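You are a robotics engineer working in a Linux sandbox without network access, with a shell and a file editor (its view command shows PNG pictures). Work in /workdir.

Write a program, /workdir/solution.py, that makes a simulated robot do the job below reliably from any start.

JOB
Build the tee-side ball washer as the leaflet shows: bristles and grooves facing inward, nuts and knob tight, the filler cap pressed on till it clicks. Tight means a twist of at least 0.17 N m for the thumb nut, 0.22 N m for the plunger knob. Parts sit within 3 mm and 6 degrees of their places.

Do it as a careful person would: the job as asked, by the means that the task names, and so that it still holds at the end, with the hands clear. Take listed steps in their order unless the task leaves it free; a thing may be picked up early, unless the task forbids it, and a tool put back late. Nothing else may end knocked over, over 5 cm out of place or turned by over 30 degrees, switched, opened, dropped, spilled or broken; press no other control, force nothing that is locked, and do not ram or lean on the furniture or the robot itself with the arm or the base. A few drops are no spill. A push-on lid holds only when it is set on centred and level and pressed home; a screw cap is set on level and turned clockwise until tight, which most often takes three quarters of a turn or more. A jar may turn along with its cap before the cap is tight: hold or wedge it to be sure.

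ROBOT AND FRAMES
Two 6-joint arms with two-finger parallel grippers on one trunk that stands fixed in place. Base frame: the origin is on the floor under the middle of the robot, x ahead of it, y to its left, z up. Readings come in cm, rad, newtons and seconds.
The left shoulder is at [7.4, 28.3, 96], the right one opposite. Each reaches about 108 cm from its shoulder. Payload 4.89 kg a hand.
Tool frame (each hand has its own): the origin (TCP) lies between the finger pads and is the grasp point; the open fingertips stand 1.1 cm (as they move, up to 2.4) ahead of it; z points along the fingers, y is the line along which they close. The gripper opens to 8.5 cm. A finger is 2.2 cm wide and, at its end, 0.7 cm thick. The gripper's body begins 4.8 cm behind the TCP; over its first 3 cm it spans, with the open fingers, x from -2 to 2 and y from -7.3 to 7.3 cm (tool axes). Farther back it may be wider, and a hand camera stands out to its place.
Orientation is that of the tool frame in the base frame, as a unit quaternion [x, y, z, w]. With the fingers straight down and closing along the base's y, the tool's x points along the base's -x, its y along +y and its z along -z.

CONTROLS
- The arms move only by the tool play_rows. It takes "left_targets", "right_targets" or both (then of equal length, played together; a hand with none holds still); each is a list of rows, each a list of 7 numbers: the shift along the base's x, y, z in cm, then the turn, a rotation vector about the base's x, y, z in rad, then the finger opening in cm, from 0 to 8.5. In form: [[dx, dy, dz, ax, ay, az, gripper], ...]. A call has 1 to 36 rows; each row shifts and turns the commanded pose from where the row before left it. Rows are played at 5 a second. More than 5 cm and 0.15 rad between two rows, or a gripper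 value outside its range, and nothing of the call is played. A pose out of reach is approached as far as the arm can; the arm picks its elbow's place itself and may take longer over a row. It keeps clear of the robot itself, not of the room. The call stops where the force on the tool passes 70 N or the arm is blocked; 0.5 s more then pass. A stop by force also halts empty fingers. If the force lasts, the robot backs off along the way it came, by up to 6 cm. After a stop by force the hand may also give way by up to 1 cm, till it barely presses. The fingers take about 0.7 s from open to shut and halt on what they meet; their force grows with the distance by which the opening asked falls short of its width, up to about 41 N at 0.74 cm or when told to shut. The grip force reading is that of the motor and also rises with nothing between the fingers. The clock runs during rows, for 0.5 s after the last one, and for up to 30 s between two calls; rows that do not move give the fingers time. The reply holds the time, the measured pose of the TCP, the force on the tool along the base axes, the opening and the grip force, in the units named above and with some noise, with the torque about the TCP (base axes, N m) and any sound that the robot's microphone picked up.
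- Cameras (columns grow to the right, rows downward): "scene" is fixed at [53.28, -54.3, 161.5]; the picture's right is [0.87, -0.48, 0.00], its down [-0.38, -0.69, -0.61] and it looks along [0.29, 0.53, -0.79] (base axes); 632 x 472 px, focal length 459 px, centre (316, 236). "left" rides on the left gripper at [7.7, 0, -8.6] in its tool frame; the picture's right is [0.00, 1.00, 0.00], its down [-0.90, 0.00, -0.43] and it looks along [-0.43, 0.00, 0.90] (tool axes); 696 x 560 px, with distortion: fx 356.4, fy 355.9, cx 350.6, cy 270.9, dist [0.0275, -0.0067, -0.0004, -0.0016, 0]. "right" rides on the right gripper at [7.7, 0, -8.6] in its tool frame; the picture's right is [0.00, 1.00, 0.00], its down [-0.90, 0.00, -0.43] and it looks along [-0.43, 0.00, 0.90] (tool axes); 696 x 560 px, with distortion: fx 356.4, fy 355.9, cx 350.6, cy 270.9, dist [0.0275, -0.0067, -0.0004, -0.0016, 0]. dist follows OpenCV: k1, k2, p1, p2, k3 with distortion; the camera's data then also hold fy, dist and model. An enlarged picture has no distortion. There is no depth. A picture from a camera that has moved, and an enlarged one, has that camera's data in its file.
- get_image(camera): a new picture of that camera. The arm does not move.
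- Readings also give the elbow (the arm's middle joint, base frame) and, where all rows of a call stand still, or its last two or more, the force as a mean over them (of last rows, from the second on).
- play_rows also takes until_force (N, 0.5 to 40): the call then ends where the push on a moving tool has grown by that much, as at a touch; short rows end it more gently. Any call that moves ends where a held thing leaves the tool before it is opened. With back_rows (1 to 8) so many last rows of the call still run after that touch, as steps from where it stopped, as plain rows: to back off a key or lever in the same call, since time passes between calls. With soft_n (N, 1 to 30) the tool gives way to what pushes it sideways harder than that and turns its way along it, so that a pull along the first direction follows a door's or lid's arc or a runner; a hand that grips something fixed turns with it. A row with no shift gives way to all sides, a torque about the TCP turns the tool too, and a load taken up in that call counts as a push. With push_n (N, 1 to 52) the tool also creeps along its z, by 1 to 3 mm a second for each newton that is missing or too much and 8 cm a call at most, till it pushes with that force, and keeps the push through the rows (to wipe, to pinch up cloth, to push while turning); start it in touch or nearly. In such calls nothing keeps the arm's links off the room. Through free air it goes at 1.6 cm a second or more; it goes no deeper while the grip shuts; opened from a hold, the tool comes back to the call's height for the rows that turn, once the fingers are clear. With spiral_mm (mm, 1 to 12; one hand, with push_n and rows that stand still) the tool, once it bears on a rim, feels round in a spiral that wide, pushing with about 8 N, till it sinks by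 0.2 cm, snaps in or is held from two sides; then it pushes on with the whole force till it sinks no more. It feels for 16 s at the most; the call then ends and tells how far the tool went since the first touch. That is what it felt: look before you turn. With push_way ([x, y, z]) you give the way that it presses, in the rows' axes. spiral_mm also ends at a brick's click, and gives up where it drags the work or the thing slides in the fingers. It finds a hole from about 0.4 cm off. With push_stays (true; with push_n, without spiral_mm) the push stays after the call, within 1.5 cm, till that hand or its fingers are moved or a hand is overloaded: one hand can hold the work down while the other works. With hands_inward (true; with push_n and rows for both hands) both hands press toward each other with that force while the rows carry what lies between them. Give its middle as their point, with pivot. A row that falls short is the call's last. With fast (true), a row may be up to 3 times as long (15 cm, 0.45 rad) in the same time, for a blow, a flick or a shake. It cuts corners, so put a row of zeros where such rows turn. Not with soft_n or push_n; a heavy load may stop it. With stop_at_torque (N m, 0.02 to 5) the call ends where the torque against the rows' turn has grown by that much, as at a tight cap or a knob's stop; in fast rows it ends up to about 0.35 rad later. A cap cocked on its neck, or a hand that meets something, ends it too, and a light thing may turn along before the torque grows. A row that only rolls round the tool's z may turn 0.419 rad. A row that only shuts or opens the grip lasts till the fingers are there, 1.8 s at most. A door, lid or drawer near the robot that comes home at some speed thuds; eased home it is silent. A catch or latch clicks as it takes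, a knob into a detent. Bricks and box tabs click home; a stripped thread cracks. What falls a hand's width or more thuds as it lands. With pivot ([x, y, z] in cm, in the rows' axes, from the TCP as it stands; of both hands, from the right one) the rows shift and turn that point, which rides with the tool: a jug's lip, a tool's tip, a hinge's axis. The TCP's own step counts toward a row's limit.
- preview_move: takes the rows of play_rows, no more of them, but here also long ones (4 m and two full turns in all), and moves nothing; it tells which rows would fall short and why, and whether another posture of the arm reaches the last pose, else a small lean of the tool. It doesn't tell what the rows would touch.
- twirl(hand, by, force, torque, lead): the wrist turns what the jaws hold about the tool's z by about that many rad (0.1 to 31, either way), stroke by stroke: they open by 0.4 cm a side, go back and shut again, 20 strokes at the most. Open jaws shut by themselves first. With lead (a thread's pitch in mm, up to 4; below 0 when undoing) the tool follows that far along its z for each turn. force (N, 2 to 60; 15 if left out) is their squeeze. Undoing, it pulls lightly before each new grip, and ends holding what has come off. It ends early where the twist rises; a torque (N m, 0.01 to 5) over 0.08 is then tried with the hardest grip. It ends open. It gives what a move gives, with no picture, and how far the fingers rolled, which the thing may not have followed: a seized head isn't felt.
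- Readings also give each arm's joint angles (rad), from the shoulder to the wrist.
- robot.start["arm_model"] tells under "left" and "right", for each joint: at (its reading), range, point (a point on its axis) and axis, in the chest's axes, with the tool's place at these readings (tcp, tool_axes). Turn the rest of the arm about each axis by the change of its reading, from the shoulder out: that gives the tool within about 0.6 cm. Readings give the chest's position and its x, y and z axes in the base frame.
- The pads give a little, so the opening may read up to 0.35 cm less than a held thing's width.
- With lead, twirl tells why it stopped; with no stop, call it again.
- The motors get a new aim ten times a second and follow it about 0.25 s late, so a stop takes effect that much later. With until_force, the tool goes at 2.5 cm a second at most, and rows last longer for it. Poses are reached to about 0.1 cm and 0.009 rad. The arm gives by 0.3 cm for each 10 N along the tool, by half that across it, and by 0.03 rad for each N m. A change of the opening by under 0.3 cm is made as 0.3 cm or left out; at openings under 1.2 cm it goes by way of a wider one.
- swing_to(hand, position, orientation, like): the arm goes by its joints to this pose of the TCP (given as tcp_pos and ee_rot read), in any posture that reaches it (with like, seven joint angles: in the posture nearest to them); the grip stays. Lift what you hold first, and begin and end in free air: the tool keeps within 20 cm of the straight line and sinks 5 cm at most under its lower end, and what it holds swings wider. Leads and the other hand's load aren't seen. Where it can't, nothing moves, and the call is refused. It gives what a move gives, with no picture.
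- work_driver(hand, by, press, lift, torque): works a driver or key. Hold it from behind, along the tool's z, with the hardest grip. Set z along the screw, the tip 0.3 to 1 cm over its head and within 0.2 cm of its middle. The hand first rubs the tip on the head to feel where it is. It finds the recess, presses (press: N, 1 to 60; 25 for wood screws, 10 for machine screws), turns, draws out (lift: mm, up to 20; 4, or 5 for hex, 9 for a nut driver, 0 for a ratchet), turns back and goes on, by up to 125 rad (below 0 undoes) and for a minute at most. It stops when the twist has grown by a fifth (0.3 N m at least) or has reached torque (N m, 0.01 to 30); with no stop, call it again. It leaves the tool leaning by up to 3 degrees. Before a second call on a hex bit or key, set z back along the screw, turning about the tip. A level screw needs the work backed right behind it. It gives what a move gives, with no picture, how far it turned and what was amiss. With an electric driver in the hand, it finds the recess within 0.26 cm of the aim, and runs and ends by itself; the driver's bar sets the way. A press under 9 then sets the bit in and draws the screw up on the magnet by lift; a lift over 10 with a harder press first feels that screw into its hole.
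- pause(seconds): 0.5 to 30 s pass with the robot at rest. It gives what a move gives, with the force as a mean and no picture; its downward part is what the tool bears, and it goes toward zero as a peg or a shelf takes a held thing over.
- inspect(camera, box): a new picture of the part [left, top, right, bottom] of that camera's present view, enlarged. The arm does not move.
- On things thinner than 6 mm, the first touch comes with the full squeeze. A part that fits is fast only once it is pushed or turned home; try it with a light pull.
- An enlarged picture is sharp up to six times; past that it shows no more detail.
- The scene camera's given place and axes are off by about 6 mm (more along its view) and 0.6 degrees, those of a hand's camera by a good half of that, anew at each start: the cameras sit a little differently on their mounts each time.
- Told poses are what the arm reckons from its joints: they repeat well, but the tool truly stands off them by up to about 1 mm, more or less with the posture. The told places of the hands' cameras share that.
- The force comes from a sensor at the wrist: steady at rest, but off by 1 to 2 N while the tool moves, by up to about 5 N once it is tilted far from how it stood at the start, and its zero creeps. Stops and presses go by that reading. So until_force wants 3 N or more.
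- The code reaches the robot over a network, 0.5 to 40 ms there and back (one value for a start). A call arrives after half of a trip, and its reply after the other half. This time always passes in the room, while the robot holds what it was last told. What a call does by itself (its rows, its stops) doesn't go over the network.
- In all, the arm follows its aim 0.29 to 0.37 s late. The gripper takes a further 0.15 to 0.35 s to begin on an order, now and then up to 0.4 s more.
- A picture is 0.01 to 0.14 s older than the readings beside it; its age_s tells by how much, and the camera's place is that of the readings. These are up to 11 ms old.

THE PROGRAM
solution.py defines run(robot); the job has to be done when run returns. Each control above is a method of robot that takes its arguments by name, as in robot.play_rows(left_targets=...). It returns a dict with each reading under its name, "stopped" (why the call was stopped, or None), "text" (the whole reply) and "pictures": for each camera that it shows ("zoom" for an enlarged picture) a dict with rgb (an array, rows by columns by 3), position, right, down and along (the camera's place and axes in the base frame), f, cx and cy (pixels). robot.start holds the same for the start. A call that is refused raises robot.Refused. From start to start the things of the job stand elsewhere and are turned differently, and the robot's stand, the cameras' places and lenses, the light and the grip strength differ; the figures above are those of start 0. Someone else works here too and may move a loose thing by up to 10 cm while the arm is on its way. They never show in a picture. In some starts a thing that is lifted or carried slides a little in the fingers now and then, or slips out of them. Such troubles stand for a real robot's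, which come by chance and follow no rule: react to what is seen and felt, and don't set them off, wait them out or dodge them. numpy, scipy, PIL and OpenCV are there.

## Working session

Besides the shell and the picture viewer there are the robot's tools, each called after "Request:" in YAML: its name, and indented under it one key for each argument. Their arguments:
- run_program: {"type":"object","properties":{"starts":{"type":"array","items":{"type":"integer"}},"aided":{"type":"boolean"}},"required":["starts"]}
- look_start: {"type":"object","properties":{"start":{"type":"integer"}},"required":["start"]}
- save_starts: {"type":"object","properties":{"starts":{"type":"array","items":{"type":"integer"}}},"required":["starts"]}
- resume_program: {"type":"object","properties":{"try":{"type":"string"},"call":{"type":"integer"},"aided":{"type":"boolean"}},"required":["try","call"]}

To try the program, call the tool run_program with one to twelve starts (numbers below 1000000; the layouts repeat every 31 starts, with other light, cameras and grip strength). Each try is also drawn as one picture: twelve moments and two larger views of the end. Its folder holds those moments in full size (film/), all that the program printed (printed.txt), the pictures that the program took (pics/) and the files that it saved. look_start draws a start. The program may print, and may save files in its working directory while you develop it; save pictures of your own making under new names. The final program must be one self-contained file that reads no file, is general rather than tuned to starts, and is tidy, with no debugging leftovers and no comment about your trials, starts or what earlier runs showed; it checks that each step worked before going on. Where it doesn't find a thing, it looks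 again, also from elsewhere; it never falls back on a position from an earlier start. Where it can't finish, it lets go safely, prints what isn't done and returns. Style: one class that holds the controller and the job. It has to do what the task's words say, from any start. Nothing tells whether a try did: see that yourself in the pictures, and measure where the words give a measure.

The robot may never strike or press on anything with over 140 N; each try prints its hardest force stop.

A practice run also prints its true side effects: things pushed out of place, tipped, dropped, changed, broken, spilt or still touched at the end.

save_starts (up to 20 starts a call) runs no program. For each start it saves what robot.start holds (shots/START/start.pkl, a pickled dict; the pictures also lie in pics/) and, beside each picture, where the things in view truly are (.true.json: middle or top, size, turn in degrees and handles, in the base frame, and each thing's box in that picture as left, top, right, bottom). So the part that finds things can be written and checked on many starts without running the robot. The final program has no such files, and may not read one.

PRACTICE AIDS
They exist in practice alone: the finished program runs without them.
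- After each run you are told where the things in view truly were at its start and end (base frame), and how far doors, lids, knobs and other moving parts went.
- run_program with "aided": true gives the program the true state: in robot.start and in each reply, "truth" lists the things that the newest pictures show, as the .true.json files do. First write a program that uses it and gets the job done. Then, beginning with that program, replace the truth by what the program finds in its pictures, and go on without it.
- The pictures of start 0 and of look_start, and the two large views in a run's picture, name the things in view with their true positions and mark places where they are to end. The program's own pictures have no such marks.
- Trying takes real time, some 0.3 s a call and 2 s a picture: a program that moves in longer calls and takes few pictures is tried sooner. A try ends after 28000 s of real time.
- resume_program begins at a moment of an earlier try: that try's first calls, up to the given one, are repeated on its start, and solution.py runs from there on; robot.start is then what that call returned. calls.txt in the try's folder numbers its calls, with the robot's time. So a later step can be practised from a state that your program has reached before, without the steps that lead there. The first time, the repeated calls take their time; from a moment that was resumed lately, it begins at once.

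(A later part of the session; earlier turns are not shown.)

Request:
run_program:
  starts: [1044,1056,1057,1058,1059,1060,1061,1063,1064,1065,1066,1067]

```text
start 1044: the program ran to its end; ended at 2281 s after 753 calls; force stops 0; side effects: none; picture: runs/035_start1044/film.png
truly, at the start (base frame, cm): washer tub middle [87.7, 19.4, 81.5], turned 175.0 degrees; brush strip middle [79.7, 49.1, 80.4], turned -67.0 degrees; brush strip middle [81.7, 44.5, 80.4], turned -67.0 degrees; brush strip middle [83.6, 39.9, 80.4], turned -67.0 degrees; brush strip middle [85.6, 35.3, 80.4], turned -67.0 degrees; guide rail middle [72.3, 47.0, 80.4], turned -67.0 degrees; guide rail middle [74.0, 42.9, 80.4], turned -67.0 degrees; ball paddle middle [77.5, 34.6, 82.8], turned -67.0 degrees; lid gasket middle [93.3, -5.3, 75.3], turned 162.0 degrees; washer cover middle [65.4, -4.6, 75.6], turned -86.0 degrees; splash bumper middle [84.1, 8.1, 74.4], turned 176.0 degrees; thumb nut middle [97.9, -19.4, 74.5], turned -104.0 degrees; thumb nut middle [78.7, -23.9, 75.5], turned 14.0 degrees; thumb nut middle [85.0, -25.7, 75.5], turned 174.0 degrees; thumb nut middle [61.5, -31.6, 74.5], turned 13.0 degrees; plunger knob middle [82.9, -17.3, 77.0], turned -117.0 degrees
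truly, at the end (base frame, cm): washer tub middle [72.3, 4.5, 81.5], turned 156.0 degrees; brush strip middle [74.4, 6.1, 81.2], turned -24.0 degrees; brush strip middle [72.0, 7.2, 81.2], turned -24.0 degrees; brush strip middle [72.7, 1.9, 81.2], turned 156.0 degrees; brush strip middle [70.1, 3.0, 81.2], turned 156.0 degrees; guide rail middle [69.1, 5.9, 81.2], turned 156.0 degrees; guide rail middle [75.4, 3.2, 81.2], turned -23.0 degrees; ball paddle middle [72.3, 4.6, 83.6], turned -22.0 degrees; lid gasket middle [72.3, 4.4, 86.0], turned 156.0 degrees; washer cover middle [72.3, 4.6, 87.8], turned 156.0 degrees; splash bumper middle [72.2, 4.5, 89.9], turned 158.0 degrees; thumb nut middle [68.8, 10.7, 88.3], turned -138.0 degrees; thumb nut middle [66.5, 2.3, 88.3], turned 32.0 degrees; thumb nut middle [79.2, 6.1, 88.3], turned 178.0 degrees; thumb nut middle [74.6, -1.2, 88.3], turned 28.0 degrees; plunger knob middle [72.3, 4.6, 92.4], turned -107.0 degrees
Trouble: the cover is not where it was
Trouble: stopped in row 5 (left hand): the held thing left the tool; the commanded pose is now the measured one
Trouble: stopped in row 18 (left hand): the held thing left the tool; the commanded pose is now the measured one
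Trouble: the right hand fell short
The ball washer is built.

start 1056: the program ran to its end; ended at 1360 s after 451 calls; force stops 4, the hardest at 758 N; side effects: tw tub is still touched; pressed on teewasher bench with the arm or base; picture: runs/035_start1056/film.png
truly, at the start (base frame, cm): washer tub middle [88.1, 13.6, 81.5], turned 15.0 degrees; brush strip middle [79.0, 43.6, 80.4], turned -91.0 degrees; brush strip middle [78.9, 38.6, 80.4], turned -91.0 degrees; brush strip middle [78.8, 33.6, 80.4], turned -91.0 degrees; brush strip middle [78.7, 28.6, 80.4], turned -91.0 degrees; guide rail middle [71.4, 44.7, 80.4], turned -91.0 degrees; guide rail middle [71.3, 40.2, 80.4], turned -91.0 degrees; ball paddle middle [71.1, 31.2, 82.8], turned -91.0 degrees; lid gasket middle [95.7, -9.8, 75.4], turned -95.0 degrees; washer cover middle [74.8, -7.3, 75.6], turned -139.0 degrees; splash bumper middle [86.8, -23.9, 75.4], turned 164.0 degrees; thumb nut middle [73.4, 19.2, 74.5], turned 52.0 degrees; thumb nut middle [67.6, -38.4, 74.5], turned 29.0 degrees; thumb nut middle [71.0, -26.3, 75.5], turned 141.0 degrees; thumb nut middle [94.8, -30.5, 75.1], turned -127.0 degrees; plunger knob middle [101.7, 7.1, 76.0], turned 12.0 degrees
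truly, at the end (base frame, cm): washer tub middle [97.2, -2.6, 81.5], turned 70.0 degrees; brush strip middle [98.9, -4.6, 81.2], turned -110.0 degrees; brush strip middle [99.9, -2.0, 81.2], turned -110.0 degrees; brush strip middle [94.6, -3.1, 81.2], turned 71.0 degrees; brush strip middle [95.5, -0.5, 81.2], turned 70.0 degrees; guide rail middle [96.1, -5.8, 81.2], turned -109.0 degrees; guide rail middle [98.3, 0.6, 81.2], turned 70.0 degrees; ball paddle middle [97.2, -2.6, 83.6], turned 71.0 degrees; lid gasket middle [97.3, -2.5, 86.0], turned 70.0 degrees; washer cover middle [97.1, -2.5, 87.8], turned 71.0 degrees; splash bumper middle [86.8, -23.9, 75.4], turned 164.0 degrees; thumb nut middle [99.3, -9.3, 88.3], turned 66.0 degrees; thumb nut middle [91.6, -5.2, 88.3], turned 90.0 degrees; thumb nut middle [94.6, 3.1, 88.3], turned -145.0 degrees; thumb nut middle [68.8, -14.5, 74.5], turned -174.0 degrees; plunger knob middle [101.7, 7.1, 76.0], turned 12.0 degrees
Trouble: the cover is not where it was
Trouble: stopped in row 6 (right hand): the force on the tool passed its limit at 758 N (the readings are from after the stop); the commanded pose is now the measured one
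Trouble: the right hand has no free way
Trouble: the right hand has no free way
Trouble: the right hand has no free way
Trouble: the right hand has no free way
Trouble: the right hand has no free way
Trouble: the right hand has no free way
Trouble: the right hand has no free way
Giving up: the right hand has no free way. Not done: thumb nut, filler cap, bumper, knob.
Trouble: the right hand has no free way

start 1057: the program ran to its end; ended at 1657 s after 519 calls; force stops 0; side effects: none; picture: runs/035_start1057/film.png
truly, at the start (base frame, cm): washer tub middle [73.6, 5.6, 81.5], turned 124.0 degrees; brush strip middle [89.9, 37.0, 80.4], turned -122.0 degrees; brush strip middle [87.3, 32.8, 80.4], turned -122.0 degrees; brush strip middle [84.6, 28.5, 80.4], turned -122.0 degrees; brush strip middle [82.0, 24.3, 80.4], turned -122.0 degrees; guide rail middle [83.9, 41.9, 80.4], turned -122.0 degrees; guide rail middle [81.6, 38.1, 80.4], turned -122.0 degrees; ball paddle middle [76.8, 30.5, 82.8], turned -122.0 degrees; lid gasket middle [94.4, -8.4, 74.9], turned 6.0 degrees; washer cover middle [70.5, -14.4, 75.6], turned -78.0 degrees; splash bumper middle [80.4, -46.2, 74.4], turned -116.0 degrees; thumb nut middle [80.4, -13.8, 74.5], turned -6.0 degrees; thumb nut middle [91.1, -45.8, 74.5], turned -116.0 degrees; thumb nut middle [73.7, -37.3, 75.5], turned -156.0 degrees; thumb nut middle [61.9, -27.9, 74.5], turned 106.0 degrees; plunger knob middle [65.8, -39.8, 76.0], turned 59.0 degrees
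truly, at the end (base frame, cm): washer tub middle [70.7, 5.9, 81.5], turned 122.0 degrees; brush strip middle [73.4, 5.9, 81.2], turned -58.0 degrees; brush strip middle [72.0, 8.2, 81.2], turned -58.0 degrees; brush strip middle [69.4, 3.6, 81.2], turned 122.0 degrees; brush strip middle [68.0, 5.8, 81.2], turned 122.0 degrees; guide rail middle [72.5, 3.0, 81.2], turned -58.0 degrees; guide rail middle [69.0, 8.8, 81.2], turned 122.0 degrees; ball paddle middle [70.7, 6.0, 83.6], turned 122.0 degrees; lid gasket middle [70.6, 5.9, 86.0], turned 122.0 degrees; washer cover middle [70.5, 5.9, 87.8], turned 122.0 degrees; splash bumper middle [70.6, 5.9, 89.9], turned 121.0 degrees; thumb nut middle [77.3, 3.3, 88.3], turned 0.0 degrees; thumb nut middle [71.3, 13.0, 88.3], turned -98.0 degrees; thumb nut middle [64.6, 7.4, 88.3], turned -138.0 degrees; thumb nut middle [69.2, -0.1, 88.3], turned 129.0 degrees; plunger knob middle [70.7, 6.0, 92.4], turned 79.0 degrees
The ball washer is built.

start 1058: the program ran to its end; ended at 1788 s after 551 calls; force stops 0; side effects: none; picture: runs/035_start1058/film.png
truly, at the start (base frame, cm): washer tub middle [85.0, 19.5, 81.5], turned 97.0 degrees; brush strip middle [84.4, 51.1, 80.4], turned -85.0 degrees; brush strip middle [84.9, 46.1, 80.4], turned -85.0 degrees; brush strip middle [85.4, 41.1, 80.4], turned -85.0 degrees; brush strip middle [85.8, 36.2, 80.4], turned -85.0 degrees; guide rail middle [76.7, 51.4, 80.4], turned -85.0 degrees; guide rail middle [77.1, 46.9, 80.4], turned -85.0 degrees; ball paddle middle [78.0, 37.9, 82.8], turned -85.0 degrees; lid gasket middle [92.5, -3.1, 74.9], turned 0.0 degrees; washer cover middle [68.6, 4.4, 75.6], turned -170.0 degrees;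 splash bumper middle [79.5, -7.4, 74.4], turned 178.0 degrees; thumb nut middle [71.5, -14.2, 75.5], turned 5.0 degrees; thumb nut middle [78.7, -33.6, 74.5], turned 4.0 degrees; thumb nut middle [71.9, 20.2, 74.5], turned -83.0 degrees; thumb nut middle [63.1, -32.0, 74.5], turned -118.0 degrees; plunger knob middle [88.6, -15.8, 77.0], turned -54.0 degrees
truly, at the end (base frame, cm): washer tub middle [69.2, 7.6, 81.5], turned 97.0 degrees; brush strip middle [71.7, 6.5, 81.2], turned -83.0 degrees; brush strip middle [71.3, 9.2, 81.2], turned -83.0 degrees; brush strip middle [67.1, 5.9, 81.2], turned 97.0 degrees; brush strip middle [66.8, 8.7, 81.2], turned 97.0 degrees; guide rail middle [69.6, 4.3, 81.2], turned -82.0 degrees; guide rail middle [68.8, 11.0, 81.2], turned 97.0 degrees; ball paddle middle [69.2, 7.7, 83.6], turned -81.0 degrees; lid gasket middle [69.1, 7.6, 86.0], turned 97.0 degrees; washer cover middle [69.2, 7.6, 87.8], turned 97.0 degrees; splash bumper middle [69.2, 7.7, 89.9], turned 96.0 degrees; thumb nut middle [64.3, 11.4, 88.3], turned -26.0 degrees; thumb nut middle [65.4, 2.7, 88.3], turned 7.0 degrees; thumb nut middle [74.1, 2.5, 88.3], turned -122.0 degrees; thumb nut middle [72.7, 13.8, 88.3], turned -92.0 degrees; plunger knob middle [69.2, 7.7, 92.4], turned -49.0 degrees
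Trouble: the thumb nut is not where it was
The ball washer is built.

start 1059: the program ran to its end; ended at 1938 s after 632 calls; force stops 0; side effects: none; picture: runs/035_start1059/film.png
truly, at the start (base frame, cm): washer tub middle [86.6, 8.2, 81.5], turned -23.0 degrees; brush strip middle [95.9, 37.1, 80.4], turned -103.0 degrees; brush strip middle [94.8, 32.2, 80.4], turned -103.0 degrees; brush strip middle [93.6, 27.4, 80.4], turned -103.0 degrees; brush strip middle [92.5, 22.5, 80.4], turned -103.0 degrees; guide rail middle [88.7, 39.8, 80.4], turned -103.0 degrees; guide rail middle [87.7, 35.5, 80.4], turned -103.0 degrees; ball paddle middle [85.6, 26.7, 82.8], turned -103.0 degrees; lid gasket middle [91.9, -8.5, 74.9], turned 5.0 degrees; washer cover middle [73.3, -11.2, 75.6], turned 97.0 degrees; splash bumper middle [68.2, -39.2, 75.2], turned 57.0 degrees; thumb nut middle [62.8, -20.3, 74.5], turned 17.0 degrees; thumb nut middle [74.5, -25.4, 75.5], turned 120.0 degrees; thumb nut middle [96.0, -42.7, 74.5], turned -153.0 degrees; thumb nut middle [89.7, -42.0, 74.5], turned -58.0 degrees; plunger knob middle [80.8, -43.9, 76.0], turned 35.0 degrees
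truly, at the end (base frame, cm): washer tub middle [72.6, 2.5, 81.5], turned -26.0 degrees; brush strip middle [70.4, 1.1, 81.2], turned 154.0 degrees; brush strip middle [72.8, -0.2, 81.2], turned 154.0 degrees; brush strip middle [72.3, 5.2, 81.2], turned -26.0 degrees; brush strip middle [74.9, 4.0, 81.2], turned -26.0 degrees; guide rail middle [69.5, 4.1, 81.2], turned 154.0 degrees; guide rail middle [75.6, 1.0, 81.2], turned -26.0 degrees; ball paddle middle [72.5, 2.5, 83.6], turned -26.0 degrees; lid gasket middle [72.5, 2.5, 86.0], turned -26.0 degrees; washer cover middle [72.6, 2.6, 87.8], turned -26.0 degrees; splash bumper middle [72.5, 2.5, 89.9], turned -26.0 degrees; thumb nut middle [78.5, 4.5, 88.3], turned 31.0 degrees; thumb nut middle [65.6, 1.3, 88.3], turned 118.0 degrees; thumb nut middle [75.9, -3.7, 88.3], turned -157.0 degrees; thumb nut middle [70.6, 8.4, 88.3], turned -9.0 degrees; plunger knob middle [72.5, 2.5, 92.4], turned 37.0 degrees
Trouble: stopped in row 3 (left hand): the held thing left the tool; the commanded pose is now the measured one
Trouble: stopped in row 5 (left hand): the held thing left the tool; the commanded pose is now the measured one
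Trouble: the cover is not where it was
The ball washer is built.

start 1060: the program ran to its end; ended at 1724 s after 546 calls; force stops 0; side effects: none; picture: runs/035_start1060/film.png
truly, at the start (base frame, cm): washer tub middle [76.7, -2.2, 81.5], turned -11.0 degrees; brush strip middle [83.0, 28.3, 80.4], turned -92.0 degrees; brush strip middle [82.9, 23.3, 80.4], turned -92.0 degrees; brush strip middle [82.8, 18.3, 80.4], turned -92.0 degrees; brush strip middle [82.7, 13.3, 80.4], turned -92.0 degrees; guide rail middle [75.4, 29.5, 80.4], turned -92.0 degrees; guide rail middle [75.3, 25.0, 80.4], turned -92.0 degrees; ball paddle middle [75.1, 16.0, 82.8], turned -92.0 degrees; lid gasket middle [99.6, -22.7, 74.9], turned -99.0 degrees; washer cover middle [74.3, -24.3, 75.6], turned -41.0 degrees; splash bumper middle [89.0, -54.3, 75.0], turned -11.0 degrees; thumb nut middle [99.0, -49.1, 75.5], turned -94.0 degrees; thumb nut middle [67.4, -39.1, 74.5], turned -138.0 degrees; thumb nut middle [78.4, -48.5, 75.0], turned 110.0 degrees; thumb nut middle [71.6, -53.4, 74.5], turned -163.0 degrees; plunger knob middle [87.8, -24.9, 76.0], turned 57.0 degrees
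truly, at the end (base frame, cm): washer tub middle [75.2, 1.3, 81.5], turned -9.0 degrees; brush strip middle [73.5, -0.7, 81.2], turned 171.0 degrees; brush strip middle [76.2, -1.2, 81.2], turned 171.0 degrees; brush strip middle [74.2, 3.8, 81.2], turned -9.0 degrees; brush strip middle [76.8, 3.4, 81.2], turned -9.0 degrees; guide rail middle [71.8, 1.8, 81.2], turned 171.0 degrees; guide rail middle [78.6, 0.8, 81.2], turned -9.0 degrees; ball paddle middle [75.3, 1.3, 83.6], turned -7.0 degrees; lid gasket middle [75.2, 1.4, 86.0], turned -9.0 degrees; washer cover middle [75.2, 1.3, 87.8], turned -9.0 degrees; splash bumper middle [75.3, 1.3, 89.9], turned -7.0 degrees; thumb nut middle [80.2, 5.0, 88.3], turned -78.0 degrees; thumb nut middle [80.2, -3.7, 88.3], turned -131.0 degrees; thumb nut middle [71.5, 6.4, 88.3], turned 146.0 degrees; thumb nut middle [68.9, -1.9, 88.3], turned -152.0 degrees; plunger knob middle [75.3, 1.2, 92.4], turned 68.0 degrees
The ball washer is built.

start 1061: the program ran to its end; ended at 2276 s after 794 calls; force stops 0; side effects: none; picture: runs/035_start1061/film.png
truly, at the start (base frame, cm): washer tub middle [73.7, 13.2, 81.5], turned 78.0 degrees; brush strip middle [88.8, 46.7, 80.4], turned -114.0 degrees; brush strip middle [86.7, 42.1, 80.4], turned -114.0 degrees; brush strip middle [84.7, 37.6, 80.4], turned -114.0 degrees; brush strip middle [82.6, 33.0, 80.4], turned -114.0 degrees; guide rail middle [82.2, 50.8, 80.4], turned -114.0 degrees; guide rail middle [80.4, 46.7, 80.4], turned -114.0 degrees; ball paddle middle [76.7, 38.5, 82.8], turned -114.0 degrees; lid gasket middle [90.0, 16.0, 74.2], turned -100.0 degrees; washer cover middle [65.6, -4.0, 75.6], turned -172.0 degrees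; splash bumper middle [69.2, -15.3, 75.4], turned -21.0 degrees; thumb nut middle [84.0, -34.8, 74.5], turned -98.0 degrees; thumb nut middle [93.0, -13.1, 75.0], turned -30.0 degrees; thumb nut middle [99.0, -24.2, 74.5], turned 101.0 degrees; thumb nut middle [80.5, -19.1, 75.5], turned -39.0 degrees; plunger knob middle [70.6, -34.0, 76.0], turned -61.0 degrees
truly, at the end (base frame, cm): washer tub middle [68.7, 7.6, 81.5], turned 93.0 degrees; brush strip middle [71.1, 6.3, 81.2], turned -87.0 degrees; brush strip middle [71.0, 9.0, 81.2], turned -87.0 degrees; brush strip middle [66.5, 6.1, 81.2], turned 93.0 degrees; brush strip middle [66.4, 8.8, 81.2], turned 93.0 degrees; guide rail middle [68.9, 4.1, 81.2], turned -88.0 degrees; guide rail middle [68.5, 10.9, 81.2], turned 92.0 degrees; ball paddle middle [68.7, 7.5, 83.6], turned 95.0 degrees; lid gasket middle [68.7, 7.5, 86.0], turned 93.0 degrees; washer cover middle [68.7, 7.5, 87.8], turned 93.0 degrees; splash bumper middle [68.6, 7.5, 89.9], turned 92.0 degrees; thumb nut middle [73.2, 2.1, 88.3], turned -96.0 degrees; thumb nut middle [64.5, 3.0, 88.3], turned 67.0 degrees; thumb nut middle [72.7, 13.5, 88.3], turned -141.0 degrees; thumb nut middle [64.1, 11.8, 88.3], turned -17.0 degrees; plunger knob middle [68.7, 7.5, 92.4], turned -39.0 degrees
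Trouble: the fingers have no good hold of the gasket
Trouble: the fingers have no good hold of the gasket
Trouble: the fingers have no good hold of the gasket
Trouble: the fingers have no good hold of the gasket
Trouble: stopped in row 15 (right hand): the held thing left the tool; the commanded pose is now the measured one
Trouble: stopped in row 5 (left hand): the held thing left the tool; the commanded pose is now the measured one
Trouble: stopped in row 12 (left hand): the held thing left the tool; the commanded pose is now the measured one
The ball washer is built.

start 1063: the program ran to its end; ended at 1850 s after 556 calls; force stops 0; side effects: none; picture: runs/035_start1063/film.png
truly, at the start (base frame, cm): washer tub middle [72.2, 19.3, 81.5], turned -87.0 degrees; brush strip middle [77.5, 48.8, 80.4], turned -84.0 degrees; brush strip middle [78.0, 43.9, 80.4], turned -84.0 degrees; brush strip middle [78.5, 38.9, 80.4], turned -84.0 degrees; brush strip middle [79.0, 33.9, 80.4], turned -84.0 degrees; guide rail middle [69.8, 49.1, 80.4], turned -84.0 degrees; guide rail middle [70.2, 44.6, 80.4], turned -84.0 degrees; ball paddle middle [71.1, 35.6, 82.8], turned -84.0 degrees; lid gasket middle [95.5, 20.8, 74.2], turned 96.0 degrees; washer cover middle [70.2, -0.8, 75.6], turned -92.0 degrees; splash bumper middle [88.2, -33.0, 74.4], turned -153.0 degrees; thumb nut middle [79.4, -10.1, 74.5], turned 155.0 degrees; thumb nut middle [64.0, -34.0, 74.5], turned 132.0 degrees; thumb nut middle [66.0, -17.3, 75.5], turned 127.0 degrees; thumb nut middle [61.3, -9.4, 74.5], turned 131.0 degrees; plunger knob middle [71.8, -34.9, 76.0], turned -150.0 degrees
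truly, at the end (base frame, cm): washer tub middle [66.8, 10.7, 81.5], turned -65.0 degrees; brush strip middle [64.1, 11.0, 81.2], turned 115.0 degrees; brush strip middle [65.2, 8.5, 81.2], turned 115.0 degrees; brush strip middle [68.3, 12.9, 81.2], turned -65.0 degrees; brush strip middle [69.4, 10.4, 81.2], turned -65.0 degrees; guide rail middle [65.3, 13.8, 81.2], turned 115.0 degrees; guide rail middle [68.2, 7.6, 81.2], turned -66.0 degrees; ball paddle middle [66.8, 10.6, 83.6], turned -64.0 degrees; lid gasket middle [66.8, 10.8, 86.0], turned -65.0 degrees; washer cover middle [66.7, 10.7, 87.8], turned -65.0 degrees; splash bumper middle [66.8, 10.6, 89.9], turned -66.0 degrees; thumb nut middle [60.6, 14.1, 88.3], turned 174.0 degrees; thumb nut middle [65.3, 3.8, 88.3], turned 143.0 degrees; thumb nut middle [72.6, 8.5, 88.3], turned 93.0 degrees; thumb nut middle [68.9, 16.5, 88.3], turned 158.0 degrees; plunger knob middle [66.7, 10.6, 92.4], turned -110.0 degrees
The ball washer is built.

start 1064: the program ran to its end; ended at 1973 s after 612 calls; force stops 0; side effects: none; picture: runs/035_start1064/film.png
truly, at the start (base frame, cm): washer tub middle [76.1, 16.5, 81.5], turned -80.0 degrees; brush strip middle [77.6, 48.8, 80.4], turned -92.0 degrees; brush strip middle [77.4, 43.8, 80.4], turned -92.0 degrees; brush strip middle [77.1, 38.8, 80.4], turned -92.0 degrees; brush strip middle [76.9, 33.8, 80.4], turned -92.0 degrees; guide rail middle [70.0, 50.1, 80.4], turned -92.0 degrees; guide rail middle [69.8, 45.6, 80.4], turned -92.0 degrees; ball paddle middle [69.4, 36.6, 82.8], turned -92.0 degrees; lid gasket middle [95.0, -6.4, 74.9], turned 25.0 degrees; washer cover middle [67.8, -5.8, 75.6], turned -98.0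 degrees; splash bumper middle [77.1, -28.7, 75.3], turned -42.0 degrees; thumb nut middle [86.1, -18.2, 75.5], turned 8.0 degrees; thumb nut middle [61.9, -26.3, 74.5], turned -179.0 degrees; thumb nut middle [93.1, 12.1, 74.5], turned 174.0 degrees; thumb nut middle [104.2, -17.9, 74.5], turned 3.0 degrees; plunger knob middle [73.5, -37.0, 76.0], turned -112.0 degrees
truly, at the end (base frame, cm): washer tub middle [68.7, 6.6, 81.5], turned -78.0 degrees; brush strip middle [66.7, 4.9, 81.2], turned 102.0 degrees; brush strip middle [70.6, 8.5, 81.2], turned -78.0 degrees; brush strip middle [71.3, 5.7, 81.2], turned -78.0 degrees; guide rail middle [67.9, 9.9, 81.2], turned 102.0 degrees; guide rail middle [69.5, 3.3, 81.2], turned -79.0 degrees; ball paddle middle [68.7, 6.6, 83.6], turned -75.0 degrees; lid gasket middle [68.7, 6.6, 86.0], turned -77.0 degrees; washer cover middle [68.7, 6.7, 87.8], turned -77.0 degrees; splash bumper middle [68.6, 6.6, 89.9], turned 102.0 degrees; thumb nut middle [63.4, 11.3, 88.3], turned 24.0 degrees; thumb nut middle [73.9, 3.3, 88.3], turned -168.0 degrees; thumb nut middle [72.0, 11.9, 88.3], turned -145.0 degrees; thumb nut middle [65.8, 0.1, 88.3], turned -123.0 degrees; plunger knob middle [68.7, 6.6, 92.4], turned -104.0 degrees; filler cap middle [65.3, 5.9, 88.5], turned 120.0 degrees
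Trouble: the tub is not where it was
Trouble: the thumb nut is not where it was
Trouble: stopped in row 6 (right hand): the held thing left the tool; the commanded pose is now the measured one
The ball washer is built.

start 1065: the program ran to its end; ended at 1815 s after 531 calls; force stops 0; side effects: none; picture: runs/035_start1065/film.png
truly, at the start (base frame, cm): washer tub middle [83.0, 11.0, 81.5], turned -117.0 degrees; brush strip middle [83.4, 42.2, 80.4], turned -97.0 degrees; brush strip middle [82.8, 37.3, 80.4], turned -97.0 degrees; brush strip middle [82.2, 32.3, 80.4], turned -97.0 degrees; brush strip middle [81.6, 27.3, 80.4], turned -97.0 degrees; guide rail middle [75.9, 44.2, 80.4], turned -97.0 degrees; guide rail middle [75.4, 39.7, 80.4], turned -97.0 degrees; ball paddle middle [74.3, 30.8, 82.8], turned -97.0 degrees; lid gasket middle [66.9, -26.5, 75.2], turned -178.0 degrees; washer cover middle [74.1, -9.5, 75.6], turned -102.0 degrees; splash bumper middle [101.0, -40.0, 74.4], turned -139.0 degrees; thumb nut middle [100.7, -32.7, 74.5], turned -169.0 degrees; thumb nut middle [76.0, -41.3, 74.5], turned -137.0 degrees; thumb nut middle [78.7, -35.9, 74.5], turned -61.0 degrees; thumb nut middle [89.5, -28.9, 75.5], turned -83.0 degrees; plunger knob middle [89.9, -21.2, 77.0], turned 96.0 degrees
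truly, at the end (base frame, cm): washer tub middle [71.8, 3.3, 81.5], turned -117.0 degrees; brush strip middle [70.3, 5.6, 81.2], turned 63.0 degrees; brush strip middle [69.1, 3.1, 81.2], turned 63.0 degrees; brush strip middle [74.5, 3.5, 81.2], turned -117.0 degrees; brush strip middle [73.2, 1.0, 81.2], turned -117.0 degrees; guide rail middle [73.3, 6.4, 81.2], turned 62.0 degrees; guide rail middle [70.3, 0.3, 81.2], turned -117.0 degrees; ball paddle middle [71.8, 3.4, 83.6], turned 65.0 degrees; lid gasket middle [71.7, 3.3, 86.0], turned -117.0 degrees; washer cover middle [71.9, 3.3, 87.8], turned -117.0 degrees; splash bumper middle [71.8, 3.4, 89.9], turned -118.0 degrees; thumb nut middle [65.5, 0.1, 88.3], turned -171.0 degrees; thumb nut middle [70.6, 10.3, 88.3], turned -108.0 degrees; thumb nut middle [77.7, 5.3, 88.3], turned 14.0 degrees; thumb nut middle [73.7, -2.6, 88.3], turned -95.0 degrees; plunger knob middle [71.9, 3.4, 92.4], turned 95.0 degrees
The ball washer is built.

start 1066: the program ran to its end; ended at 1780 s after 554 calls; force stops 0; side effects: none; picture: runs/035_start1066/film.png
truly, at the start (base frame, cm): washer tub middle [74.4, 4.7, 81.5], turned -71.0 degrees; brush strip middle [78.1, 41.7, 80.4], turned -91.0 degrees; brush strip middle [78.0, 36.7, 80.4], turned -91.0 degrees; brush strip middle [77.9, 31.7, 80.4], turned -91.0 degrees; brush strip middle [77.8, 26.7, 80.4], turned -91.0 degrees; guide rail middle [70.5, 42.8, 80.4], turned -91.0 degrees; guide rail middle [70.4, 38.3, 80.4], turned -91.0 degrees; ball paddle middle [70.2, 29.3, 82.8], turned -91.0 degrees; lid gasket middle [93.7, -12.8, 75.2], turned -124.0 degrees; washer cover middle [66.6, -13.7, 75.6], turned -86.0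 degrees; splash bumper middle [82.4, -44.4, 74.4], turned 14.0 degrees; thumb nut middle [89.3, -29.8, 75.5], turned -123.0 degrees; thumb nut middle [92.7, -24.7, 74.8], turned 129.0 degrees; thumb nut middle [72.4, -37.2, 75.5], turned 175.0 degrees; thumb nut middle [62.4, -30.8, 74.5], turned 110.0 degrees; plunger knob middle [94.2, -42.5, 76.0], turned -31.0 degrees
truly, at the end (base frame, cm): washer tub middle [68.6, 5.8, 81.5], turned -71.0 degrees; brush strip middle [70.3, 7.9, 81.2], turned -71.0 degrees; brush strip middle [71.2, 5.2, 81.2], turned -71.0 degrees; guide rail middle [67.5, 9.1, 81.2], turned 110.0 degrees; guide rail middle [69.7, 2.6, 81.2], turned -71.0 degrees; ball paddle middle [68.6, 5.9, 83.6], turned -70.0 degrees; lid gasket middle [68.7, 5.8, 86.0], turned -71.0 degrees; washer cover middle [68.6, 5.8, 87.8], turned -71.0 degrees; splash bumper middle [68.5, 6.0, 89.9], turned 109.0 degrees; thumb nut middle [74.1, 3.1, 88.3], turned -114.0 degrees; thumb nut middle [66.4, -0.9, 88.3], turned 101.0 degrees; thumb nut middle [62.7, 9.9, 88.3], turned -143.0 degrees; thumb nut middle [71.3, 11.4, 88.3], turned 127.0 degrees; plunger knob middle [68.6, 5.9, 92.4], turned -9.0 degrees; filler cap middle [65.3, 4.6, 88.5], turned -12.0 degrees; brush block middle [74.3, 34.2, 76.0], turned -91.0 degrees
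Trouble: stopped in row 13 (right hand): the held thing left the tool; the commanded pose is now the measured one
The ball washer is built.

start 1067: the program ran to its end; ended at 1859 s after 581 calls; force stops 0; side effects: none; picture: runs/035_start1067/film.png
truly, at the start (base frame, cm): washer tub middle [90.6, 5.6, 81.5], turned 142.0 degrees; brush strip middle [86.6, 40.8, 80.4], turned -105.0 degrees; brush strip middle [85.4, 35.9, 80.4], turned -105.0 degrees; brush strip middle [84.1, 31.1, 80.4], turned -105.0 degrees; brush strip middle [82.9, 26.3, 80.4], turned -105.0 degrees; guide rail middle [79.5, 43.7, 80.4], turned -105.0 degrees; guide rail middle [78.3, 39.3, 80.4], turned -105.0 degrees; ball paddle middle [76.1, 30.6, 82.8], turned -105.0 degrees; lid gasket middle [88.4, -14.0, 75.4], turned -79.0 degrees; washer cover middle [71.9, -3.0, 75.6], turned 69.0 degrees; splash bumper middle [85.6, -43.8, 74.4], turned 64.0 degrees; thumb nut middle [91.4, -27.7, 75.5], turned 38.0 degrees; thumb nut middle [61.0, -35.1, 74.5], turned -101.0 degrees; thumb nut middle [63.2, -40.4, 74.5], turned 110.0 degrees; thumb nut middle [100.7, -35.0, 74.5], turned -41.0 degrees; plunger knob middle [63.4, -17.5, 76.0], turned 38.0 degrees
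truly, at the end (base frame, cm): washer tub middle [71.9, 2.6, 81.5], turned 141.0 degrees; brush strip middle [74.4, 3.6, 81.2], turned -39.0 degrees; brush strip middle [72.3, 5.3, 81.2], turned -39.0 degrees; brush strip middle [71.5, 0.0, 81.2], turned 141.0 degrees; brush strip middle [69.4, 1.7, 81.2], turned 141.0 degrees; guide rail middle [74.6, 0.5, 81.2], turned -39.0 degrees; guide rail middle [69.3, 4.8, 81.2], turned 142.0 degrees; ball paddle middle [71.9, 2.7, 83.6], turned -38.0 degrees; lid gasket middle [71.9, 2.6, 86.0], turned 141.0 degrees; washer cover middle [71.8, 2.6, 87.8], turned 141.0 degrees; splash bumper middle [72.0, 2.7, 89.9], turned -38.0 degrees; thumb nut middle [72.6, -3.6, 88.3], turned 34.0 degrees; thumb nut middle [79.0, 2.3, 88.3], turned -101.0 degrees; thumb nut middle [65.7, 2.0, 88.3], turned 114.0 degrees; thumb nut middle [70.1, 9.5, 88.3], turned -6.0 degrees; plunger knob middle [71.9, 2.6, 92.4], turned -3.0 degrees
Trouble: the cover is not where it was
The ball washer is built.
```

View /workdir/runs/035_start1056/film.png

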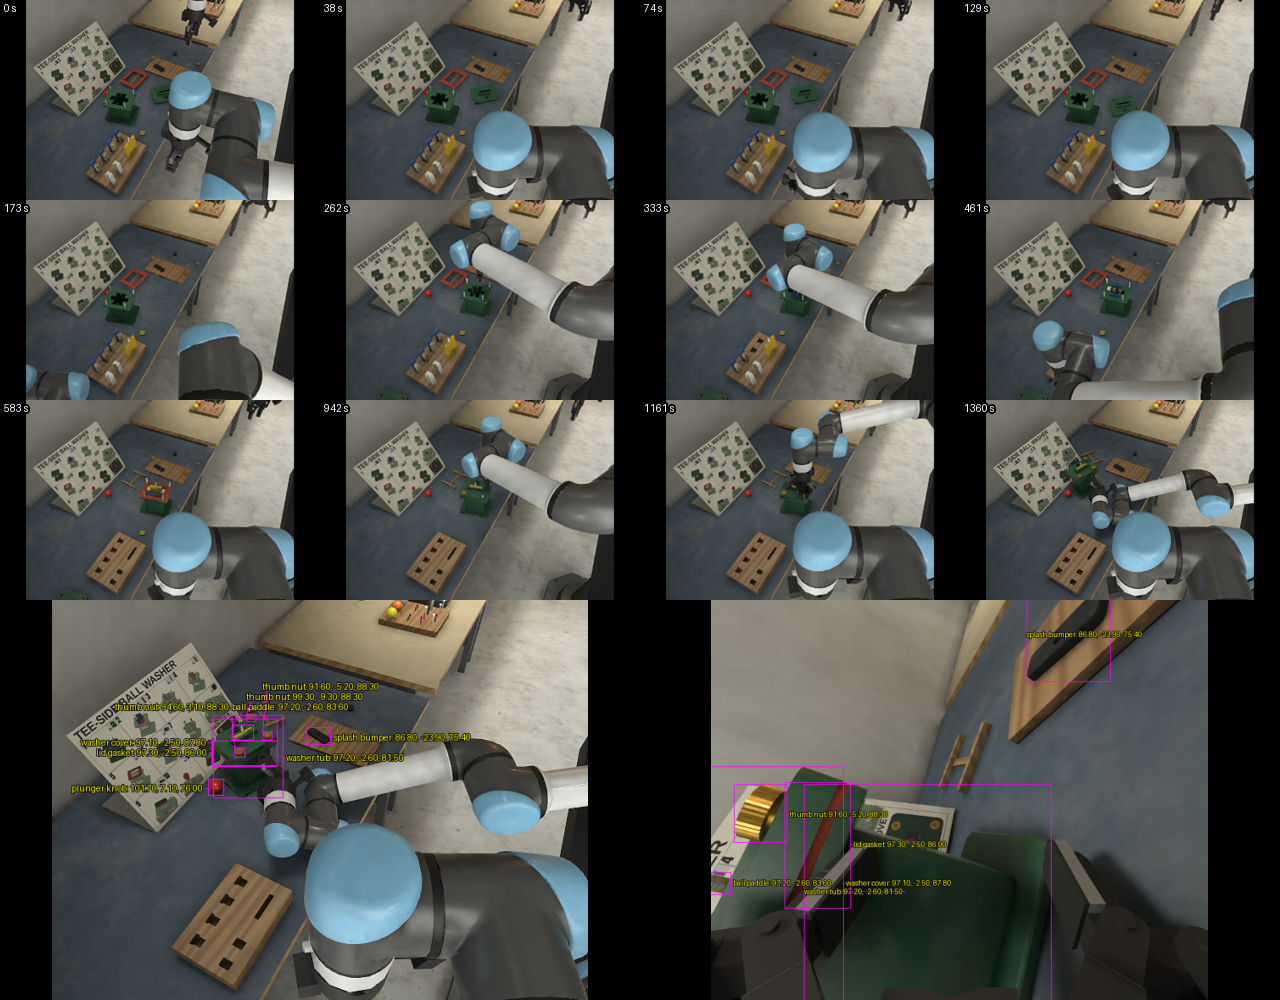

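```bash
cd /workdir; tail -75 runs/035_start1056/calls.txt | awk '{printf "%s:%s:%s  ",$1,$2,substr($4,1,1)}'; echo; ls runs/035_start1056/film; sed -n 818,948p solution.py
```

```text
377:1079.3:i  378:1082.1:p  379:1083.6:p  380:1084.9:p  381:1085.0:i  382:1089.5:p  383:1089.6:i  384:1089.9:i  385:1091.3:p  386:1093.2:p  387:1094.1:p  388:1097.7:p  389:1099.1:p  390:1100.4:p  391:1101.8:p  392:1103.1:p  393:1103.1:i  394:1105.3:p  395:1106.5:p  396:1160.7:t  397:1161.8:p  398:1161.8:i  399:1163.8:p  400:1165.0:p  401:1226.8:t  402:1228.6:p  403:1228.7:i  404:1230.9:p  405:1232.0:p  406:1233.1:p  407:1279.5:t  408:1281.3:p  409:1281.3:i  410:1286.0:p  411:1286.1:i  412:1289.3:p  413:1289.3:i  414:1305.8:p  415:1306.9:p  416:1306.9:i  417:1309.5:p  418:1311.0:p  419:1312.4:p  420:1312.4:i  421:1317.8:p  422:1317.8:i  423:1322.8:p  424:1324.1:p  425:1325.8:p  426:1330.1:p  427:1332.5:p  428:1334.1:p  429:1335.2:p  430:1337.5:p  431:1338.8:p  432:1339.8:p  433:1341.1:p  434:1342.0:p  435:1342.9:p  436:1344.2:p  437:1345.1:p  438:1346.1:p  439:1347.4:p  440:1348.3:p  441:1349.2:p  442:1350.5:p  443:1351.4:p  444:1352.3:p  445:1353.6:p  446:1354.5:p  447:1355.5:p  448:1356.7:p  449:1358.0:p  450:1359.0:p  451:1359.9:p  
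00_0s.png
01_38s.png
02_74s.png
03_129s.png
04_173s.png
05_262s.png
06_333s.png
07_461s.png
08_583s.png
09_942s.png
10_1161s.png
11_1360s.png
        seen.update(keys)
    return kept


# ---------------------------------------------------------------- arm and gripper

CAMERA = frame((7.6, 0, -8.7), (-0.43, 0, 0.903), (-0.903, 0, -0.43))      # in the tool frame
TOOL_LENGTH, WRIST_LINK, SIDE_STEP = 24.2, 10.0, 13.4
STRETCH, ROLL = 80.6, 2.97                      # limits of shoulder-to-wrist distance and last joint
WIDE = 8.5


def posture(hand, at, z):
    """The wrist of an arm whose tool stands at a place and points along z."""
    wrist = at - TOOL_LENGTH * z
    d = wrist - hand.base
    heading = np.arctan2(d[1], d[0]) + hand.side * np.arcsin(min(1, SIDE_STEP / np.hypot(d[0], d[1])))
    ahead = np.array([np.cos(heading), np.sin(heading), 0])
    link = unit(np.cross(z, np.cross(Z, ahead)))
    heel = wrist - WRIST_LINK * link
    out = (heel - hand.base) @ ahead
    return Record(wrist=wrist, heel=heel, link=link, ahead=ahead, stretch=np.hypot(out, heel[2] - hand.base[2]),
                  leftmost=max(hand.base[1] + out * ahead[1] + 7, wrist[1] + 8, at[1] + 11))


def roll_of(hand, T):
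    link = posture(hand, T[:3, 3], T[:3, 2]).link
    return float(np.arctan2(np.cross(-link, T[:3, 0]) @ T[:3, 2], -link @ T[:3, 0]))


def rolled(hand, at, z, roll):
    """The tool pose at which the last joint stands at roll."""
    link = posture(hand, at, z).link
    return frame(at, z, np.sin(roll) * link - np.cos(roll) * np.cross(z, link))


def reaches(hand, T, spare=0.0):
    arm = posture(hand, T[:3, 3], T[:3, 2])
    return (24 < arm.stretch < STRETCH - spare and arm.leftmost < hand.wall - spare
            and abs(roll_of(hand, T)) < ROLL - 0.03 * spare and T[2, 2] < -0.3)


def fingertip(opening):
    """How far the fingertips stand ahead of the TCP."""
    return float(np.sqrt(5.75 ** 2 - (3.7 - (WIDE - opening) / 2) ** 2) - 3.3)


def gripper_boxes(*openings):
    """Boxes in the tool frame that hold the hand at and between these openings, and the room that each wants."""
    tip, inner, outer = max(map(fingertip, openings)), min(openings) / 2, max(openings) / 2
    rows = [(-2.0, 2.0, -7.3, 7.3, -11.0, -7.0, 0.4), (-2.0, 2.0, -3.8, 3.8, -7.0, -5.2, 0.3),
            (-4.2, 4.2, -4.2, 4.2, -20.0, -10.8, 0.5), (2.0, 10.3, -1.8, 1.8, -12.0, -8.6, 0.5),
            (-5.7, -2.0, -2.5, 2.5, -12.4, -8.7, 0.5)]
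    for x, thick, back, front, room in ((1.1, 0.7, tip - 0.6, tip, 0), (1.1, 1.3, tip - 4.3, tip - 0.6, 0),
                                        (1.9, 3.2, -7.0, tip - 4.0, 0.2)):
        rows += [(-x, x, inner, outer + thick, back, front, room), (-x, x, -outer - thick, -inner, back, front, room)]
    rows = np.array(rows)
    low, high = rows[:, 0:6:2], rows[:, 1:6:2]
    signs = np.array([(x, y, z) for x in (-1, 1) for y in (-1, 1) for z in (-1, 1)])
    middle, half = (low + high) / 2, (high - low) / 2
    return Record(middle=middle, half=half, room=rows[:, 6], corners=middle[:, None] + half[:, None] * signs)


def box_distance(points, middle, half):
    if not len(points):
        return 99.0
    out = abs(points - middle) - half
    return float((np.linalg.norm(out.clip(0), axis=1) + out.max(1).clip(None, 0)).min())


def clearance(hand, T, boxes, cloud, enough=3.0):
    """The room between the hand and the cloud, and between the hand and the bench."""
    corners = apply(T, boxes.corners)
    arm = posture(hand, T[:3, 3], T[:3, 2])
    joints = np.array([arm.wrist, arm.heel])
    over_bench = min((corners[..., 2].min(1) - boxes.room).min(), joints[:, 2].min() - 8) - BENCH
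    high = cloud[cloud[:, 2] > joints[:, 2].min() - 8 - enough]
    room = min([enough] + [box_distance(high, joint, 0) - 8 for joint in joints])
    low, top = corners.min((0, 1)) - enough, corners.max((0, 1)) + enough
    cloud = cloud[cloud[:, 2] > low[2]]
    local = apply(inverse(T), cloud[((cloud > low) & (cloud < top)).all(1)])
    for middle, half, wanted in zip(boxes.middle, boxes.half, boxes.room):
        near = local[abs(local[:, 2] - middle[2]) < half[2] + enough]
        room = min(room, box_distance(near, middle, half) - wanted)
    return room, over_bench


def load_clearance(kind, T, cloud, enough=3.0):
    """The room around a carried thing, the bench included."""
    shape = MODELS[kind]
    bottom = apply(T, shape.corners)[:, 2].min()
    near = apply(inverse(T), cloud[cloud[:, 2] > bottom - enough])
    return min(enough, bottom - BENCH, box_distance(near, shape.middle, shape.half))


def glide(hand, A, B, step=4.6, turn=0.14):
    """Poses from A to B, slower at both ends, with the last joint going the direct way."""
    roll_a, roll_b = roll_of(hand, A), roll_of(hand, B)
    lean = swing(A[:3, 2], B[:3, 2])

    def between(s):
        z = pose(turn=lean * s)[:3, :3] @ A[:3, 2]
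        return rolled(hand, A[:3, 3] + s * (B[:3, 3] - A[:3, 3]), z, roll_a + s * (roll_b - roll_a))

    probes = [between(s) for s in np.linspace(0, 1, 9)]
    fastest = 8 * max(np.linalg.norm(turn_between(a, b)) for a, b in zip(probes, probes[1:]))
    count = int(np.ceil(max(np.linalg.norm(B[:3, 3] - A[:3, 3]) / step, fastest / turn) - 0.02))
    if count <= 0:
        return []
    return [between(s) for s in (np.arange(count) + 0.5) / count] + [B]


def line(A, B, step=1.0, turn=0.1):
    """Evenly spaced poses along the straight way from A to B."""
    shift, rotation = B[:3, 3] - A[:3, 3], turn_between(A, B)
    count = max(1, int(np.ceil(max(np.linalg.norm(shift) / step, np.linalg.norm(rotation) / turn))))
    return [shifted(turned(A, rotation * s, A[:3, 3]), shift * s) for s in np.arange(1, count + 1) / count]


def drawn_in(hand, T):
    """The pose, moved toward the shoulder as far as needed to be within reach."""
    at, z, roll = T[:3, 3].copy(), T[:3, 2], roll_of(hand, T)
    for _ in range(40):
        arm = posture(hand, at, z)
        if arm.stretch < STRETCH:
            break
        at -= 0.7 * arm.ahead
    return rolled(hand, at, z, roll)


# ---------------------------------------------------------------- grasps
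```

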